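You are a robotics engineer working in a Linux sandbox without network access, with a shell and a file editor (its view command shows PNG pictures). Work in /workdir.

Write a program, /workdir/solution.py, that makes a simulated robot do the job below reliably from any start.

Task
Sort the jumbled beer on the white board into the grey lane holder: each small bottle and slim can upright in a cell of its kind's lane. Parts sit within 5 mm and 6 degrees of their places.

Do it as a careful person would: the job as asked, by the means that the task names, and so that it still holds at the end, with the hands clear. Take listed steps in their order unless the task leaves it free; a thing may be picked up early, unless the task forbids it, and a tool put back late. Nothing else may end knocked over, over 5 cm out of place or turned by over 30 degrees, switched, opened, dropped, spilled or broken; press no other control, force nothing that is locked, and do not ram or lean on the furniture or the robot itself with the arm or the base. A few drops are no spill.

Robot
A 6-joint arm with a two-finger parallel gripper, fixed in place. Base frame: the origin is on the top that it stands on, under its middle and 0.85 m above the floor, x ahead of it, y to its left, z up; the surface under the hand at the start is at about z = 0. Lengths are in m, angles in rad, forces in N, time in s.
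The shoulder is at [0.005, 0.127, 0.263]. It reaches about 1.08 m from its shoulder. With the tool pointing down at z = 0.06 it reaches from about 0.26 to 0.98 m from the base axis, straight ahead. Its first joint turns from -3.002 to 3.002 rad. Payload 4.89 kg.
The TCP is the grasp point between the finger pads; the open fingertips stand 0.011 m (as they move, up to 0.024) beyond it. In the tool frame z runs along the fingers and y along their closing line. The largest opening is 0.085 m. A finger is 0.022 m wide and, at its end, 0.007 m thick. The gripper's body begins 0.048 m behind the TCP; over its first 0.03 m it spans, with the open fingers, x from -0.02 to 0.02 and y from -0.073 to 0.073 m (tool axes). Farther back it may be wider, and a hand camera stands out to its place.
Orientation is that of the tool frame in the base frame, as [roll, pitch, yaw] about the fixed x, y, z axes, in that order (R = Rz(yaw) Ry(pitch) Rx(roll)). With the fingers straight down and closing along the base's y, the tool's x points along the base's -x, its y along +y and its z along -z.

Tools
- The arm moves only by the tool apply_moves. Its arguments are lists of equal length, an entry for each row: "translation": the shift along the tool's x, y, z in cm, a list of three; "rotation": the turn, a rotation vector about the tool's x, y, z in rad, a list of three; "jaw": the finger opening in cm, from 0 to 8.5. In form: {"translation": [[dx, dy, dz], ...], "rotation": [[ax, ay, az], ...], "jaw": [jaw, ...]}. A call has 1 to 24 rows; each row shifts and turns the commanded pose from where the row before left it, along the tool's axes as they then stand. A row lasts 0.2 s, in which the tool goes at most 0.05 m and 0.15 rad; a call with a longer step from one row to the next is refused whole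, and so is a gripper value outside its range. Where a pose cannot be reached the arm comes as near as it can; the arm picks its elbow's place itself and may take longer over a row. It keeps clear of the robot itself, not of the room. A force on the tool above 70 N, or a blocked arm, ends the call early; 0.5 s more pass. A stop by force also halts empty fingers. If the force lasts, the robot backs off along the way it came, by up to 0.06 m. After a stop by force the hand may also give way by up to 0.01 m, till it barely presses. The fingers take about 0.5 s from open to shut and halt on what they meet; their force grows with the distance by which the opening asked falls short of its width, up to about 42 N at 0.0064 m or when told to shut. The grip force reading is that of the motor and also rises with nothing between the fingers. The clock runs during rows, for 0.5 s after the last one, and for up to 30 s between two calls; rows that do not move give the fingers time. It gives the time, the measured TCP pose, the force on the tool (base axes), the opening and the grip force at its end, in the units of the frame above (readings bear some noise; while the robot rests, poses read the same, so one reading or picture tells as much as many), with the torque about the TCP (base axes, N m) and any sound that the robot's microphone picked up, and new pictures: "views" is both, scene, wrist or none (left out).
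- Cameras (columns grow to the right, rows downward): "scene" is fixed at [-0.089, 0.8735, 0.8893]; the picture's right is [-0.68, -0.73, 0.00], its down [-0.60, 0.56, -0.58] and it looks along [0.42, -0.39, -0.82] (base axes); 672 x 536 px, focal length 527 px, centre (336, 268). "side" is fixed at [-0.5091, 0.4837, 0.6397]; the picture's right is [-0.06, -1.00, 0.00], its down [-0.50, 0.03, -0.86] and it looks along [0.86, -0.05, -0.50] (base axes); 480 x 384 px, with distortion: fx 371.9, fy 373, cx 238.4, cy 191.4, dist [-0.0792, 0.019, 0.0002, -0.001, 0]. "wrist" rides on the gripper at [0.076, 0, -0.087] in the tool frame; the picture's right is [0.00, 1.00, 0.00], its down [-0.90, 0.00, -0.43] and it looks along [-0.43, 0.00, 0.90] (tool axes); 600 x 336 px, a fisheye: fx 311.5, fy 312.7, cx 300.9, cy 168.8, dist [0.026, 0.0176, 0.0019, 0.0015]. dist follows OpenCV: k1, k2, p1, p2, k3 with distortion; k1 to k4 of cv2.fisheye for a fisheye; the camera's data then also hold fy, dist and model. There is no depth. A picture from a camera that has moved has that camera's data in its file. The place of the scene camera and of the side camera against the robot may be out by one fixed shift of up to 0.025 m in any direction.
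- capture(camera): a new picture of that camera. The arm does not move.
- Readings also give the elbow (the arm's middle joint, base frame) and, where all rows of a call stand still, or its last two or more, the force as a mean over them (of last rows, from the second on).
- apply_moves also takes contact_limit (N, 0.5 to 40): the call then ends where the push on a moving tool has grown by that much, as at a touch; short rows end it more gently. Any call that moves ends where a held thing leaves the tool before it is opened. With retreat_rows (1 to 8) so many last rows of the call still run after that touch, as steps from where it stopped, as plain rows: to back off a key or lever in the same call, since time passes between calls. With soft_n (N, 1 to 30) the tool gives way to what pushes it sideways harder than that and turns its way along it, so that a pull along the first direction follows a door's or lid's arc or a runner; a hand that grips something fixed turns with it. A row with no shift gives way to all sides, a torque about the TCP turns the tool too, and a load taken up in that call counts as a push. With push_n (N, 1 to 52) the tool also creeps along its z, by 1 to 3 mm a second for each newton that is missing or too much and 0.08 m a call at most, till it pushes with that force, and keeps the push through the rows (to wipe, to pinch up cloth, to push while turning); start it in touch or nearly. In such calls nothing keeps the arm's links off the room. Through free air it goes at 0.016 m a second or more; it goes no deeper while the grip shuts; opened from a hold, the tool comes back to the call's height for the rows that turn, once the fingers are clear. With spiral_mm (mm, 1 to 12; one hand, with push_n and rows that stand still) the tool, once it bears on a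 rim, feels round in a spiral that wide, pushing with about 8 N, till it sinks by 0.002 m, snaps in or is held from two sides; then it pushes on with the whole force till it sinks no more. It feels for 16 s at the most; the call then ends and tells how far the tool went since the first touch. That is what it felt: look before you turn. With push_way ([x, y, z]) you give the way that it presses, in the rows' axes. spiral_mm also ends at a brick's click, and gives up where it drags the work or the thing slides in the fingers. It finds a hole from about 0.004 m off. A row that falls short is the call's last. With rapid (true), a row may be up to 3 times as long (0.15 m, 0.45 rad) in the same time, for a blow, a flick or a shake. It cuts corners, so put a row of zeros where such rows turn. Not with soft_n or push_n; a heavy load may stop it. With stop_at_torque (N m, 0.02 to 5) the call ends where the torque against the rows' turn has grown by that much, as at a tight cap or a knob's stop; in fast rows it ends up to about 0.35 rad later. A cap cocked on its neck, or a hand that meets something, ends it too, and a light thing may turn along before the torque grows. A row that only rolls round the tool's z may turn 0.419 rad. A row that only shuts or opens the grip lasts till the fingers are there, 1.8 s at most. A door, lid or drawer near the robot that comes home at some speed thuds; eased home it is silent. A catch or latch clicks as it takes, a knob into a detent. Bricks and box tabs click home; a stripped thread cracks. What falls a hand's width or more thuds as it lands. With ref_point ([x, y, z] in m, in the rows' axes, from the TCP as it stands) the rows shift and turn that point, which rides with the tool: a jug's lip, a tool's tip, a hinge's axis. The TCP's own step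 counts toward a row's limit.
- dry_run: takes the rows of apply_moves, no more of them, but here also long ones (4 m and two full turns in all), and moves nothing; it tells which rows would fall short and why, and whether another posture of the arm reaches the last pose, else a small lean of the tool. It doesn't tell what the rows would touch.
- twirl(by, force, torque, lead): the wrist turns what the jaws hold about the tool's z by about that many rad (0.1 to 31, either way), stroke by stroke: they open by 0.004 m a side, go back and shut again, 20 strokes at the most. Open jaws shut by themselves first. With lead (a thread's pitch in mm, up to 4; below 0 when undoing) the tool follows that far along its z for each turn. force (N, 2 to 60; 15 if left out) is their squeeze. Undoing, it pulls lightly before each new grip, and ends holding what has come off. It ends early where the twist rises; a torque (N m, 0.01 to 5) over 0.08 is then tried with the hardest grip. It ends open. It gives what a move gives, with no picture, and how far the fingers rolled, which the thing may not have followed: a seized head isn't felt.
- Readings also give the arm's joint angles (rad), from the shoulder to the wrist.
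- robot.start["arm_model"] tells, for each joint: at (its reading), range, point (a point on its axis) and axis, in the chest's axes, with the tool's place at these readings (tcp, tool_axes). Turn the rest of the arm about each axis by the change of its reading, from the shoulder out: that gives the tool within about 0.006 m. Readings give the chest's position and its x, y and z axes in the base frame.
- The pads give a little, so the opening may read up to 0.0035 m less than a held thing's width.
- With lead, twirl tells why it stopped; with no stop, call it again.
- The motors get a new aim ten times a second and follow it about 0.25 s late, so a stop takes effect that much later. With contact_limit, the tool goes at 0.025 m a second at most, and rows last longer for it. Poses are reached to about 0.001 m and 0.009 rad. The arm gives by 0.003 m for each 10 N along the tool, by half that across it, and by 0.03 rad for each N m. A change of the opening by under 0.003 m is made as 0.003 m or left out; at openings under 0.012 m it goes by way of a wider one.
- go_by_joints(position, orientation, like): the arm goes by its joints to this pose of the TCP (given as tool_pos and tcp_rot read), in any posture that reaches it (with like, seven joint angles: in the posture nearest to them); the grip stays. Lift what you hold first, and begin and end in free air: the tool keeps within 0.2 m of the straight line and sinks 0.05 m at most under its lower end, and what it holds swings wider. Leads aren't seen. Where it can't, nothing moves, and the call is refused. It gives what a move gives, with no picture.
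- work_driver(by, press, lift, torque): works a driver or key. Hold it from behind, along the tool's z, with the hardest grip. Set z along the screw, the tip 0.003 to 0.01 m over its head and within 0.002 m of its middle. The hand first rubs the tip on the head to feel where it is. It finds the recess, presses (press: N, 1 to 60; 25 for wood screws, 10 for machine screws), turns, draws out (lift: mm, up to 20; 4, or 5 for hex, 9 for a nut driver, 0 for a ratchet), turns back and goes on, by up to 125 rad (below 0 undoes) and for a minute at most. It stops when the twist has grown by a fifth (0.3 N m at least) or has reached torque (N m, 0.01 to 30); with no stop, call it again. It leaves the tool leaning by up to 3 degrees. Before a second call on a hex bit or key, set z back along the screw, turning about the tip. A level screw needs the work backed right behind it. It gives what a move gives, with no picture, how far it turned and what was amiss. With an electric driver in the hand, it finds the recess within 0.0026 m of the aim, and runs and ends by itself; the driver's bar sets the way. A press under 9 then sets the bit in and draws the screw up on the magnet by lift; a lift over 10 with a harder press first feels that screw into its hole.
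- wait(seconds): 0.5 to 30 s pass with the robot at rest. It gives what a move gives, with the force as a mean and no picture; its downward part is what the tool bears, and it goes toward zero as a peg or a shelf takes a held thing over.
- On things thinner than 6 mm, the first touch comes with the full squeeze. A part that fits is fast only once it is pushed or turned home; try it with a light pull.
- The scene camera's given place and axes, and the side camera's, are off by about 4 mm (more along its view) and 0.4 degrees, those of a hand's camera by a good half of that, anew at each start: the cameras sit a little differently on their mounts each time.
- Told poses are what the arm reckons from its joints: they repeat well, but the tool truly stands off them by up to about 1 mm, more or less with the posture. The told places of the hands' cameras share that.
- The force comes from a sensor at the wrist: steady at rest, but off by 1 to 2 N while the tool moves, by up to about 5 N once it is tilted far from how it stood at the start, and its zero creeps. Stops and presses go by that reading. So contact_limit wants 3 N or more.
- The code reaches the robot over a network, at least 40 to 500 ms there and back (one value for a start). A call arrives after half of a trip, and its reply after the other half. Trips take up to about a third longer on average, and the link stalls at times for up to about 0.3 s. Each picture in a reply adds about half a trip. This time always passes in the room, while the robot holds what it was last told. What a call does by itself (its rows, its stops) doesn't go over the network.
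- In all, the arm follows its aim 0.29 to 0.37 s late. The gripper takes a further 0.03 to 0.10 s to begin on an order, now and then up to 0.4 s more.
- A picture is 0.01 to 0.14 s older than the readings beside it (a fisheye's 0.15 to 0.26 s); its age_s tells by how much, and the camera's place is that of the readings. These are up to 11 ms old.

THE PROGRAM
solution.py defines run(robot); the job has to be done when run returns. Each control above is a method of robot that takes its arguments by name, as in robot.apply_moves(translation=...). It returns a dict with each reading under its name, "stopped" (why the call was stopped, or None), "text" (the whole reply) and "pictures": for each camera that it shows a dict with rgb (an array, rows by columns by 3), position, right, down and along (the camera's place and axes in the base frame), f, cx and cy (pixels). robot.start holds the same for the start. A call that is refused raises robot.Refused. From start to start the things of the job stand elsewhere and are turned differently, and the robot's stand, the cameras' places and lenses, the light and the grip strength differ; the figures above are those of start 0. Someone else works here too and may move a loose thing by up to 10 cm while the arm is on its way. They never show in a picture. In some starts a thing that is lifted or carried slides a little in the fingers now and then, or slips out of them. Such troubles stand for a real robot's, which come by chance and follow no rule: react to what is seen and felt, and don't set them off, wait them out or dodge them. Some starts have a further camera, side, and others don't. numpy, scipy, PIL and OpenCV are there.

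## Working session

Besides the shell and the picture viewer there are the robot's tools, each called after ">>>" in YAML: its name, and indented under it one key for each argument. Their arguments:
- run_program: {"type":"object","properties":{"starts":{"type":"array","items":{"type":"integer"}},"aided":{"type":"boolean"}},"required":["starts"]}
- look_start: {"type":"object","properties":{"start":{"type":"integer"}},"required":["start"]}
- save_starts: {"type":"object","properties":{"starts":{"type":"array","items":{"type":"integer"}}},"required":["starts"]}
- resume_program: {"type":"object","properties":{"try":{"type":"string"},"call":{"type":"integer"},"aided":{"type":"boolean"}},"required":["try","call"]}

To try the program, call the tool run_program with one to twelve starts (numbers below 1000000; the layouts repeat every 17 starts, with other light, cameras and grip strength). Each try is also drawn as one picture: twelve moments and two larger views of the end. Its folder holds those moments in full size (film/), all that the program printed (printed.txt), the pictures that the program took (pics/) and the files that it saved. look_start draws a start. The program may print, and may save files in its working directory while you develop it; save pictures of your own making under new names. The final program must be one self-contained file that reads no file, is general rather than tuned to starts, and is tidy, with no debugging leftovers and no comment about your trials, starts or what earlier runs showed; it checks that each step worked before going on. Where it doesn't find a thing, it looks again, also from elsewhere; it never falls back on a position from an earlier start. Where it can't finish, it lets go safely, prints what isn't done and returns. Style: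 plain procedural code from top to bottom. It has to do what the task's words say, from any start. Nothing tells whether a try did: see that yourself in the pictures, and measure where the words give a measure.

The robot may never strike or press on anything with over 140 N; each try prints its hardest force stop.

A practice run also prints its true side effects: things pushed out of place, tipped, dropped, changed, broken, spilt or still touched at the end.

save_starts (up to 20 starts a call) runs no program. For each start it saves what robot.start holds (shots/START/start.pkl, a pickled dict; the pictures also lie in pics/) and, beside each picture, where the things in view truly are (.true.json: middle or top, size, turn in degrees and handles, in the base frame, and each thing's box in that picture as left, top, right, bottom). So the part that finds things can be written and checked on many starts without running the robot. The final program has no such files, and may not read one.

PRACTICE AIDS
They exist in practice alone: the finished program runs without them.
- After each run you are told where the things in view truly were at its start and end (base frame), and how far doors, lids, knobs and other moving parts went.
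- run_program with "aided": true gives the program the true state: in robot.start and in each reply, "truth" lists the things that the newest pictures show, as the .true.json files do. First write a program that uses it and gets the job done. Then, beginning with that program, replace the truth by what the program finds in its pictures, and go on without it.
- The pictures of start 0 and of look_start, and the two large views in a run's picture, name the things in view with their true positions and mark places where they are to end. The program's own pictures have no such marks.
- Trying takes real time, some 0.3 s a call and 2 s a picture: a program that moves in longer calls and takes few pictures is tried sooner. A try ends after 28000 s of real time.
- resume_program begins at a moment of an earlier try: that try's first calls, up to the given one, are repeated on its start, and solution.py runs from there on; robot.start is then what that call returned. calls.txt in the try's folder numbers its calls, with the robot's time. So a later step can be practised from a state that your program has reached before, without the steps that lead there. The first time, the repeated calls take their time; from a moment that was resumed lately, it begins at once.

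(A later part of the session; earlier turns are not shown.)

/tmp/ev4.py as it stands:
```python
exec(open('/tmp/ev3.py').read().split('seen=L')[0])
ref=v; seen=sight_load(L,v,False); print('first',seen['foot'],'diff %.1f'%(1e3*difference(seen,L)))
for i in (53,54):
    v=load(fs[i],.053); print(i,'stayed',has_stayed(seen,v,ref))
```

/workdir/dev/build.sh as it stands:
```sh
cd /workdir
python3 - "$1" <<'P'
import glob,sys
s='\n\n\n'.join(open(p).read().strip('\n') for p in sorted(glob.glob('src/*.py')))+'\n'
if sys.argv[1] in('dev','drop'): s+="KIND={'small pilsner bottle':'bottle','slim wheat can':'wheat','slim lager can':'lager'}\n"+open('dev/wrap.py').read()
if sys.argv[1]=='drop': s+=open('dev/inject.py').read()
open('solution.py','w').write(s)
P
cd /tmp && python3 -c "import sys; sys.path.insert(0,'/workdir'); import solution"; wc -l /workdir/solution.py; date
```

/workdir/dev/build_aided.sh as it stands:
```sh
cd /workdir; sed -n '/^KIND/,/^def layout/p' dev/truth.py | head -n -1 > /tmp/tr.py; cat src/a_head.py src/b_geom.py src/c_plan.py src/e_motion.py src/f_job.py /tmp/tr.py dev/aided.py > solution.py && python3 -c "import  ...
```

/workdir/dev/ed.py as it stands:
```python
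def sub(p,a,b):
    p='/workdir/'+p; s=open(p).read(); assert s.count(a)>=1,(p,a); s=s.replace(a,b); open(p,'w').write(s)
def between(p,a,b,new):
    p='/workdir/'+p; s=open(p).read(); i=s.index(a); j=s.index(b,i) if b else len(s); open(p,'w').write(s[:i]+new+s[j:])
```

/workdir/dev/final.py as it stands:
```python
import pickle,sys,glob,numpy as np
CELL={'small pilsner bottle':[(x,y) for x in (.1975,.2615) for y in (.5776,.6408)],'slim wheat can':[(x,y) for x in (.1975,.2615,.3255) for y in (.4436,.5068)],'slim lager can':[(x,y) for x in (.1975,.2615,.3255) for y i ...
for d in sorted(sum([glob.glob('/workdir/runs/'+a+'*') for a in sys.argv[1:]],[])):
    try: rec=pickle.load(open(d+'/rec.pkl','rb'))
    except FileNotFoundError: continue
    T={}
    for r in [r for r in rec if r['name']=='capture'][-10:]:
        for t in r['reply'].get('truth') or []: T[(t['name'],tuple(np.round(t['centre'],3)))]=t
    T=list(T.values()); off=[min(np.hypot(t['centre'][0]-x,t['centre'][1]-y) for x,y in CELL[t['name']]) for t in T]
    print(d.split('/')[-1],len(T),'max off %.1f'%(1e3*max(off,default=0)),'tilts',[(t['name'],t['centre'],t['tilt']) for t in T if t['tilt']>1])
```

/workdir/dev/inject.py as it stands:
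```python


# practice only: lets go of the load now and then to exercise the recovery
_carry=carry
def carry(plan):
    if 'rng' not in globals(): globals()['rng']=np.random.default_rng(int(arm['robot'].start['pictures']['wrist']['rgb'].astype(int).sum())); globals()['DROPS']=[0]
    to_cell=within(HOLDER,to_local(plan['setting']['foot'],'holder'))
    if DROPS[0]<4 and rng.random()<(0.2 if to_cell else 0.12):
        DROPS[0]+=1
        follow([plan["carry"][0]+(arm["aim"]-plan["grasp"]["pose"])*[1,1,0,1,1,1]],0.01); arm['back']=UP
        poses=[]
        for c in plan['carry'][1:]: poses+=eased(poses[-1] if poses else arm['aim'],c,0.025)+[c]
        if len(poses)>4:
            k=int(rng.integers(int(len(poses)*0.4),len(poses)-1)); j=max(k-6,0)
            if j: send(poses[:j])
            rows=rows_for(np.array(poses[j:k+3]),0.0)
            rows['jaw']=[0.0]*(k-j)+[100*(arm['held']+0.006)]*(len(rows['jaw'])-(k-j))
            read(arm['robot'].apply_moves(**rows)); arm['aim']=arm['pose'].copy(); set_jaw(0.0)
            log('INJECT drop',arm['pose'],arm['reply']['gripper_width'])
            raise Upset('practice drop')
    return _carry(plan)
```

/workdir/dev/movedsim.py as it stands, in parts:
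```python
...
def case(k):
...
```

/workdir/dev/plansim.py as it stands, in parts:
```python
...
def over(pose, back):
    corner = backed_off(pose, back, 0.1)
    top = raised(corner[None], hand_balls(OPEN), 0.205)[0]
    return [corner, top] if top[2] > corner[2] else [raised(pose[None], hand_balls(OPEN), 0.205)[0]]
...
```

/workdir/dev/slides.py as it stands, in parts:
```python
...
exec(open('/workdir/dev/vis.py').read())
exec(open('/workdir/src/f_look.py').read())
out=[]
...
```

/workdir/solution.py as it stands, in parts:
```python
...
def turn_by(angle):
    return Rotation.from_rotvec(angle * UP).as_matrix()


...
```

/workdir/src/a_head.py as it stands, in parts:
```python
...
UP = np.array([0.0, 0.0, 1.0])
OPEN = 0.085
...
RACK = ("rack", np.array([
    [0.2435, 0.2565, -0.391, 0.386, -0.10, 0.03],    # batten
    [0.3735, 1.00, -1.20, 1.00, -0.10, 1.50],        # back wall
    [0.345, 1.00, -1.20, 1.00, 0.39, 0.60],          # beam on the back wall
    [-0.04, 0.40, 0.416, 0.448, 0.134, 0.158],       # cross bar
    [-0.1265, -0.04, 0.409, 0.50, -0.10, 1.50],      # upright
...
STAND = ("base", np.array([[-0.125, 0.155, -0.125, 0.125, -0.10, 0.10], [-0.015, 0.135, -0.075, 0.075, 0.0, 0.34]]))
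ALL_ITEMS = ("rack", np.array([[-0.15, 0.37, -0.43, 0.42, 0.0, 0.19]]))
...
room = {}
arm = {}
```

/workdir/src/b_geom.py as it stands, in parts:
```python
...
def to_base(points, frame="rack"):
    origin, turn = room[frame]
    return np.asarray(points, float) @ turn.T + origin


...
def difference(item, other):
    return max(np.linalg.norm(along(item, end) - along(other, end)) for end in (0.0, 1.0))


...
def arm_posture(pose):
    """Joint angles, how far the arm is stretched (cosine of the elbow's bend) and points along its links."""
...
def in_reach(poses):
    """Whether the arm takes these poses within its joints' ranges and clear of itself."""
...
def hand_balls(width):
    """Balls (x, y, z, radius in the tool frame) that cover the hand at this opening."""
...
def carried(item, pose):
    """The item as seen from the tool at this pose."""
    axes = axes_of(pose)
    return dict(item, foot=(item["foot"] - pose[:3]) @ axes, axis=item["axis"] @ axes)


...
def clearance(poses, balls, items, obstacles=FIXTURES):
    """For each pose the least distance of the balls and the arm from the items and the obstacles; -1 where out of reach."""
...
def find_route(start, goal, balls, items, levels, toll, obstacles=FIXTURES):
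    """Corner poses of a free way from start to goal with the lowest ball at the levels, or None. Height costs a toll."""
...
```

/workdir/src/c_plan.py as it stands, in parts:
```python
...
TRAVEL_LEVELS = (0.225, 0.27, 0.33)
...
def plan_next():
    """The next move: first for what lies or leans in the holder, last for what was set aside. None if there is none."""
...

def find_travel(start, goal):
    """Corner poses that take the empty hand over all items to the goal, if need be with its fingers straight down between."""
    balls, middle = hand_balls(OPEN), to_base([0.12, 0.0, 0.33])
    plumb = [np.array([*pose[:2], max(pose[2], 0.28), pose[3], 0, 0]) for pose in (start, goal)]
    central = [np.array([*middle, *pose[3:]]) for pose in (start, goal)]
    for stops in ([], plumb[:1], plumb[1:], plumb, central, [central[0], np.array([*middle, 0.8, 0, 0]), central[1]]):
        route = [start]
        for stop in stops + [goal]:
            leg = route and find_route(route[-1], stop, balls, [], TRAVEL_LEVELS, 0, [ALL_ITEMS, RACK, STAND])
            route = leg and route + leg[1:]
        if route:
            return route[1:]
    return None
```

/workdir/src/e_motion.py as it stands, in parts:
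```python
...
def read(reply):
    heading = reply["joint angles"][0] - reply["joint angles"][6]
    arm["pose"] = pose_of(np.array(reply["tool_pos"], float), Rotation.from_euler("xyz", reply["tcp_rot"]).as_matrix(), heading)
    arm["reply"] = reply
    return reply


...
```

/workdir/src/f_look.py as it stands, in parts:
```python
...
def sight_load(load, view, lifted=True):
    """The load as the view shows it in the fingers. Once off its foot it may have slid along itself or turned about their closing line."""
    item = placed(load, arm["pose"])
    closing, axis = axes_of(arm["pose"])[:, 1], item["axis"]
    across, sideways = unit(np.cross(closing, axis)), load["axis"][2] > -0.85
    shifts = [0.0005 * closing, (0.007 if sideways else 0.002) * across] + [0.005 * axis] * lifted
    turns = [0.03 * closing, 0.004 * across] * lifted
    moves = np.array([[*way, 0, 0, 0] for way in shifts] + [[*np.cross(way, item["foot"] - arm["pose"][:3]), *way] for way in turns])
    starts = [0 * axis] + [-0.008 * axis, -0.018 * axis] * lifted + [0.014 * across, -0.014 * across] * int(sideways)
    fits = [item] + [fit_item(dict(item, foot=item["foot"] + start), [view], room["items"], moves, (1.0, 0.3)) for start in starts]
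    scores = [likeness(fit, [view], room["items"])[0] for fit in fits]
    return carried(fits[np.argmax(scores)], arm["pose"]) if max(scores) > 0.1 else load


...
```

```bash
cd /workdir && cat > /tmp/e7.py <<'P'
exec(open('/workdir/dev/ed.py').read())
between('src/c_plan.py','def find_travel(',None,'''def find_travel(start, goal):
    """Corner poses that take the empty hand over all items to the goal, if need be with its fingers straight down between.
    From the very edge of its reach it first comes in a little."""
    balls, hub = hand_balls(OPEN), np.array([*to_base([0.12, 0.0, 0.33]), 0.8, 0, 0])
    inward = np.linspace(start, hub, 21)[:8]
    steps = np.argmax(in_reach(inward))
    ends = inward[steps], goal
    plumb = [np.array([*pose[:2], max(pose[2], 0.28), pose[3], 0, 0]) for pose in ends]
    central = [np.array([*hub[:3], *pose[3:]]) for pose in ends]
    for stops in ([], plumb[:1], plumb[1:], plumb, central, [central[0], hub, central[1]]):
        route = [ends[0]]
        for stop in stops + [goal]:
            leg = route and find_route(route[-1], stop, balls, [], TRAVEL_LEVELS, 0, [ALL_ITEMS, RACK, STAND])
            route = leg and route + leg[1:]
        if route:
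            return route if steps else route[1:]
    return None
''')
sub('src/f_look.py','''    return carried(fits[np.argmax(scores)], arm["pose"]) if max(scores) > 0.1 else load
''','''    return carried(fits[np.argmax(scores)], arm["pose"]) if max(scores) > max(0.1, (1 + 0.15 * lifted) * scores[0]) else load
''')
P
python3 /tmp/e7.py; python3 /tmp/p2.py | tail -1; cat >> /tmp/ev4.py <<'P'
    print('   refit diff %.1f'%(1e3*difference(sight_load(seen,v),seen)))
P
python3 /tmp/ev4.py | tail -4
(OMP_NUM_THREADS=1 timeout 570 python3 dev/movedsim.py 3 130 l > /tmp/a.txt 2>&1 & OMP_NUM_THREADS=1 timeout 570 python3 dev/plansim.py q 0 3 5 7 10 11 14 > /tmp/b.txt 2>&1; wait); tail -15 /tmp/a.txt; cat /tmp/b.txt
```

```text
False False False
53 stayed True
   refit diff 0.0
54 stayed False
   refit diff 0.0
3 13 wheat [0.321 0.9  ] ax [-0.98 -0.19] 0 moves nt 0 2 s LEFT
3 15 wheat [0.337 0.88 ] ax [-0.73  0.69] 0 moves nt 0 2 s LEFT
3 39 wheat [0.186 0.082] ax [-0.06  1.  ] 0 moves nt 0 2 s LEFT
3 79 wheat [0.351 0.791] ax [-0.97 -0.23] 2 moves nt 1 1 s 
3 85 wheat [0.189 0.1  ] ax [-0.17  0.99] 0 moves nt 0 2 s LEFT
3 91 wheat [0.299 0.868] ax [-0.96  0.27] 0 moves nt 0 2 s LEFT
3 99 wheat [0.279 0.879] ax [-0.58 -0.81] 5 moves nt 0 15 s LEFT
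3 104 wheat [0.308 0.911] ax [ 0.94 -0.35] 0 moves nt 0 2 s LEFT
3 110 wheat [0.353 0.884] ax [-0.96 -0.29] 0 moves nt 0 2 s LEFT
3 114 wheat [0.341 0.904] ax [-0.96  0.29] 0 moves nt 0 2 s LEFT
3 118 wheat [0.256 0.875] ax [0.84 0.54] 0 moves nt 0 2 s LEFT
bad 11 of 130
0 16 items 22 moves left [] worst 3.4 high [0.09, 0.09, 0.09, 0.09] gmin 5.4 notravel 0 41 s
3 16 items 23 moves left [] worst 7.4 high [0.09, 0.09, 0.09, 0.09] gmin 5.4 notravel 0 33 s
5 16 items 22 moves left [] worst 3.2 high [0.09, 0.09] gmin 5.4 notravel 0 39 s
7 16 items 23 moves left [] worst 3.9 high [0.09, 0.09, 0.09] gmin 5.4 notravel 0 38 s
10 16 items 23 moves left [] worst 7.1 high [0.09, 0.09, 0.09, 0.09] gmin 5.4 notravel 0 38 s
11 16 items 22 moves left [] worst 4.0 high [0.09, 0.09, 0.09] gmin 5.1 notravel 0 38 s
14 16 items 22 moves left [] worst 3.4 high [0.09, 0.09, 0.09] gmin 5.4 notravel 0 42 s
```

```bash
cd /workdir && cat > /tmp/p3.py <<'P'
import sys; sys.argv=['movedsim','3','0','l']
exec(open('/workdir/dev/movedsim.py').read())
it,items=case(79); room['items']=items; p=plan_next(); OB=[ALL_ITEMS,RACK,STAND]; B=hand_balls(OPEN); H=np.array([.33,.476,.35,0,0,.35])
for nm,a in (('grasp',over(p['grasp']['pose'],p['grasp']['back'])[-1]),('set',over(p['setting']['pose'],UP)[-1])):
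    print(nm,a,arm_posture(a)[0],arm_posture(a)[1],clearance(a[None],B,[],OB),'to',find_travel(H,a) is not None,'from',find_travel(a,H) is not None)
    w=np.linspace(a,[*to_base([0.12, 0.0, 0.33]), 0.8, 0, 0],21)[:9]; print('   ',clearance(w,B,[],OB))
P
python3 /tmp/p3.py
```

```text
bad 0 of 0
grasp [ 0.3185  0.7832  0.2186  0.2356  0.     -0.3   ] [1.1586 0.8106 1.0831 2.0782 1.8087 0.9008] 0.46858163326321833 [0.015] to True from True
    [0.015  0.0206 0.0263 0.0319 0.0376 0.0433 0.0489 0.0546 0.0602]
set [ 0.4263  0.7844  0.2263 -1.309   0.      1.2708] [0.7297 1.0006 1.3552 3.3254 0.5498 2.6125] 0.21392927188830646 [-0.0247] to True from True
    [-0.0247  0.0115  0.0326  0.0281  0.0094 -0.0009 -0.0073 -0.0106 -0.0103]
```

```bash
cd /workdir && cp -r src bak/src_017 && bash dev/build.sh dev && tail -5 runs/016_start105/calls.txt
```

```text
1591 /workdir/solution.py
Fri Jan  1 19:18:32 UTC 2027
571 1170.7 s apply_moves
572 1170.9 s capture
573 1190.6 s dry_run
574 1195.4 s apply_moves
575 1200.3 s apply_moves
```

>>> resume_program:
  try: "016_start105"
  call: 572
  aided: true

```text
start 105: the program ran to its end; ended at 1257 s after 16 calls; force stops 0; side effects: none; picture: runs/017_start105/film.png
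truly, at the start (base frame, m): small pilsner bottle middle [0.547, 0.137, 0.088], turned -13.0 degrees; small pilsner bottle middle [0.335, 0.145, 0.097], turned -89.0 degrees; small pilsner bottle middle [0.417, 0.87, 0.095], turned 86.0 degrees; small pilsner bottle middle [0.354, 0.741, 0.097], turned -9.0 degrees; slim wheat can middle [0.442, 0.735, 0.076], turned -150.0 degrees; slim wheat can middle [0.259, 0.21, 0.076], turned -103.0 degrees; slim wheat can middle [0.424, 0.472, 0.035], turned 174.0 degrees; slim wheat can middle [0.174, 0.175, 0.035], turned -172.0 degrees; slim wheat can middle [0.302, 0.82, 0.035], turned 93.0 degrees; slim wheat can middle [0.436, 0.125, 0.076], turned 85.0 degrees; slim lager can middle [0.541, 0.302, 0.067], turned -172.0 degrees; slim lager can middle [0.256, 0.126, 0.076], turned -103.0 degrees; slim lager can middle [0.262, 0.738, 0.076], turned -56.0 degrees; slim lager can middle [0.436, 0.627, 0.035], turned 6.0 degrees; slim lager can middle [0.436, 0.32, 0.035], turned -9.0 degrees; slim lager can middle [0.172, 0.777, 0.035], turned 173.0 degrees
truly, at the end (base frame, m): small pilsner bottle middle [0.261, 0.578, 0.1], turned -13.0 degrees; small pilsner bottle middle [0.198, 0.64, 0.101], turned -119.0 degrees; small pilsner bottle middle [0.261, 0.641, 0.1], turned 85.0 degrees; small pilsner bottle middle [0.198, 0.577, 0.101], turned -9.0 degrees; slim wheat can middle [0.326, 0.507, 0.08], turned -150.0 degrees; slim wheat can middle [0.261, 0.508, 0.08], turned -43.0 degrees; slim wheat can middle [0.197, 0.445, 0.08], turned 37.0 degrees; slim wheat can middle [0.242, 0.137, 0.036], turned -59.0 degrees; slim wheat can middle [0.197, 0.508, 0.08], turned 160.0 degrees; slim wheat can middle [0.26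, 0.443, 0.08], turned 100.0 degrees; slim lager can middle [0.197, 0.311, 0.08], turned 128.0 degrees; slim lager can middle [0.325, 0.374, 0.08], turned -103.0 degrees; slim lager can middle [0.324, 0.31, 0.08], turned -41.0 degrees; slim lager can middle [0.196, 0.374, 0.08], turned 82.0 degrees; slim lager can middle [0.26, 0.373, 0.08], turned 53.0 degrees; slim lager can middle [0.259, 0.311, 0.08], turned 152.0 degrees
Not done: the holder was not found.
```

```bash
cd /workdir && cat >> solution.py <<'P'

# practice only: carry over what the resumed try had measured
def search_holder():
    arm['mount']=np.array([-1.3,-0.8,-0.2,-6.1,5.7,-0.3])*1e-3
    return np.array([0.2598,0.4763,0.0]),turn_by(-0.001)
P
```

```text
(no output)
```

>>> resume_program:
  try: "016_start105"
  call: 572
  aided: true

```text
start 105: the program ran to its end; ended at 1444 s after 131 calls; force stops 0; side effects: none; picture: runs/018_start105/film.png
truly, at the start (base frame, m): small pilsner bottle middle [0.547, 0.137, 0.088], turned -13.0 degrees; small pilsner bottle middle [0.335, 0.145, 0.097], turned -89.0 degrees; small pilsner bottle middle [0.417, 0.87, 0.095], turned 86.0 degrees; small pilsner bottle middle [0.354, 0.741, 0.097], turned -9.0 degrees; slim wheat can middle [0.442, 0.735, 0.076], turned -150.0 degrees; slim wheat can middle [0.259, 0.21, 0.076], turned -103.0 degrees; slim wheat can middle [0.424, 0.472, 0.035], turned 174.0 degrees; slim wheat can middle [0.174, 0.175, 0.035], turned -172.0 degrees; slim wheat can middle [0.302, 0.82, 0.035], turned 93.0 degrees; slim wheat can middle [0.436, 0.125, 0.076], turned 85.0 degrees; slim lager can middle [0.541, 0.302, 0.067], turned -172.0 degrees; slim lager can middle [0.256, 0.126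, 0.076], turned -103.0 degrees; slim lager can middle [0.262, 0.738, 0.076], turned -56.0 degrees; slim lager can middle [0.436, 0.627, 0.035], turned 6.0 degrees; slim lager can middle [0.436, 0.32, 0.035], turned -9.0 degrees; slim lager can middle [0.172, 0.777, 0.035], turned 173.0 degrees
truly, at the end (base frame, m): small pilsner bottle middle [0.261, 0.578, 0.1], turned -13.0 degrees; small pilsner bottle middle [0.198, 0.641, 0.101], turned -119.0 degrees; small pilsner bottle middle [0.261, 0.641, 0.1], turned 85.0 degrees; small pilsner bottle middle [0.198, 0.577, 0.101], turned -9.0 degrees; slim wheat can middle [0.326, 0.507, 0.08], turned -150.0 degrees; slim wheat can middle [0.261, 0.508, 0.08], turned -43.0 degrees; slim wheat can middle [0.197, 0.445, 0.08], turned 37.0 degrees; slim wheat can middle [0.324, 0.444, 0.08], turned -68.0 degrees; slim wheat can middle [0.197, 0.508, 0.08], turned 160.0 degrees; slim wheat can middle [0.26, 0.443, 0.08], turned 100.0 degrees; slim lager can middle [0.197, 0.311, 0.08], turned 128.0 degrees; slim lager can middle [0.325, 0.374, 0.08], turned -103.0 degrees; slim lager can middle [0.324, 0.31, 0.08], turned -41.0 degrees; slim lager can middle [0.197, 0.374, 0.08], turned 82.0 degrees; slim lager can middle [0.26, 0.373, 0.08], turned 53.0 degrees; slim lager can middle [0.259, 0.311, 0.08], turned 152.0 degrees
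16 of 16 cells hold an upright item of their lane's kind.
```

```bash
cd /workdir && grep -vE "     new (bottle|lager)|spot" runs/018_start105/log.txt | grep -E "PLAN|took|load|feel|replan|UPSET|SURVEY|tilt 9|tilt 8" | cut -c1-165 | head -32; python3 dev/final.py 018; bash dev/build.sh final; grep -c "practice\|truth\|log\.txt" solution.py; md5sum solution.py; cp solution.py bak/final_019.py
```

```text
1222.2 #34 SURVEY 16 sorted 15 holder [0.2598 0.4763] -0.001 mount [-1.3 -0.8 -0.2 -6.1  5.7 -0.3] cpu 22
1222.2 #34      new wheat [0.2415 0.1382 0.036 ] [-0.86 -0.51  0.  ] sc 0.116 err [-0.5  1.2  0. ] tilt 90/90 
1222.2 #34 PLAN wheat [0.2415 0.1382 0.036 ] lean 1.57 g [ 0.54 -0.    0.3 ] -> [0.4392 0.3031] [-1.56 -0.    0.3 ] cost 6.7 LAY  cpu 2
1255.7 #39   item 1 moved 0.3 like 0.173 102 err [-0.8  0.9  0. ] tilt 90/90 
1263.8 #43   item 1 moved 0.7 like 0.193 102 err [-1.5  0.9  0. ] tilt 90/90 
1263.8 #43   item 2 moved 0.2 like 0.195 204 err [-1.3  0.9  0. ] tilt 90/90 
1269.8 #46   took bias [ 1.2  0.8 -1.4] err [-0.2  0.1  0.8] tilt 90/90 
1273.1 #48   load same w 0.0524 err [-0.3 -0.1 -0.1] tilt 90/90 
1282.1 #51   load same w 0.0524 err [-0.4  0.5 -0.3] tilt 90/90 
1289.0 #53   feel False left -0.3 [-1.3, 0.6, -1.2] [-0.06, -0.16, -0.01]
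1295.3 #56   item 1 moved 1.6 like 0.175 102 err [-0.7 -0.1  0.6] tilt 90/90 
1295.3 #56 PLAN wheat [0.4373 0.3709 0.0356] lean 1.57 g [-1.56 -0.   -0.5 ] -> [0.4382 0.3701] [ 1.57 -0.    1.07] cost 1.2   cpu 1
1300.3 #60   item 1 moved 0.7 like 0.179 58 err [-0.3  0.2  0.6] tilt 90/90 
1308.4 #64   item 1 moved 0.5 like 0.190 92 err [-0.3  0.6  0.6] tilt 90/90 
1308.4 #64   item 2 moved 0.0 like 0.203 150 err [-0.3  0.6  0.6] tilt 90/90 
1314.2 #67   took bias [ 0.6 -0.8 -0.1] err [-0.1  0.7  0.7] tilt 90/90 
1317.4 #69   load same w 0.0524 err [0.1 0.8 0.7] tilt 90/90 
1337.0 #75   load same w 0.0524 err [0.3 0.6 0.4] tilt 0/0 
1344.0 #77   feel False left 0.7 [2.2, 0.2, 2.0] [0.17, 0.13, -0.32]
1349.7 #79 PLAN wheat [0.4375 0.3692 0.076 ] lean 0.00 g [1.05 0.   0.  ] -> [0.3238 0.4446] [ 0.78  0.   -0.  ] cost 1.6   cpu 0
1363.8 #89   took bias [-0.2  1.4  0. ] err [ 0.1 -0.6  0.2] tilt 0/0 
1367.0 #91   load same w 0.0528 err [ 0.1 -1.3 -0.1] tilt 0/0 
1370.9 #93   load same w 0.0528 err [-0.3 -0.2  0.3] tilt 0/0 
1377.4 #95   feel False left 0.3 [0.3, 0.1, -1.4] [0.0, 0.02, 0.03]
1420.3 #128 SURVEY 16 sorted 16 holder [0.2598 0.4763] -0.001 mount [-1.3 -0.8 -0.2 -6.1  5.7 -0.3] cpu 14
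018_start105 16 max off 2.9 tilts []
1529 /workdir/solution.py
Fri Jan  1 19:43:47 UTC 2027
0
83054c534608d471da06acd4d1741bb9  solution.py
```

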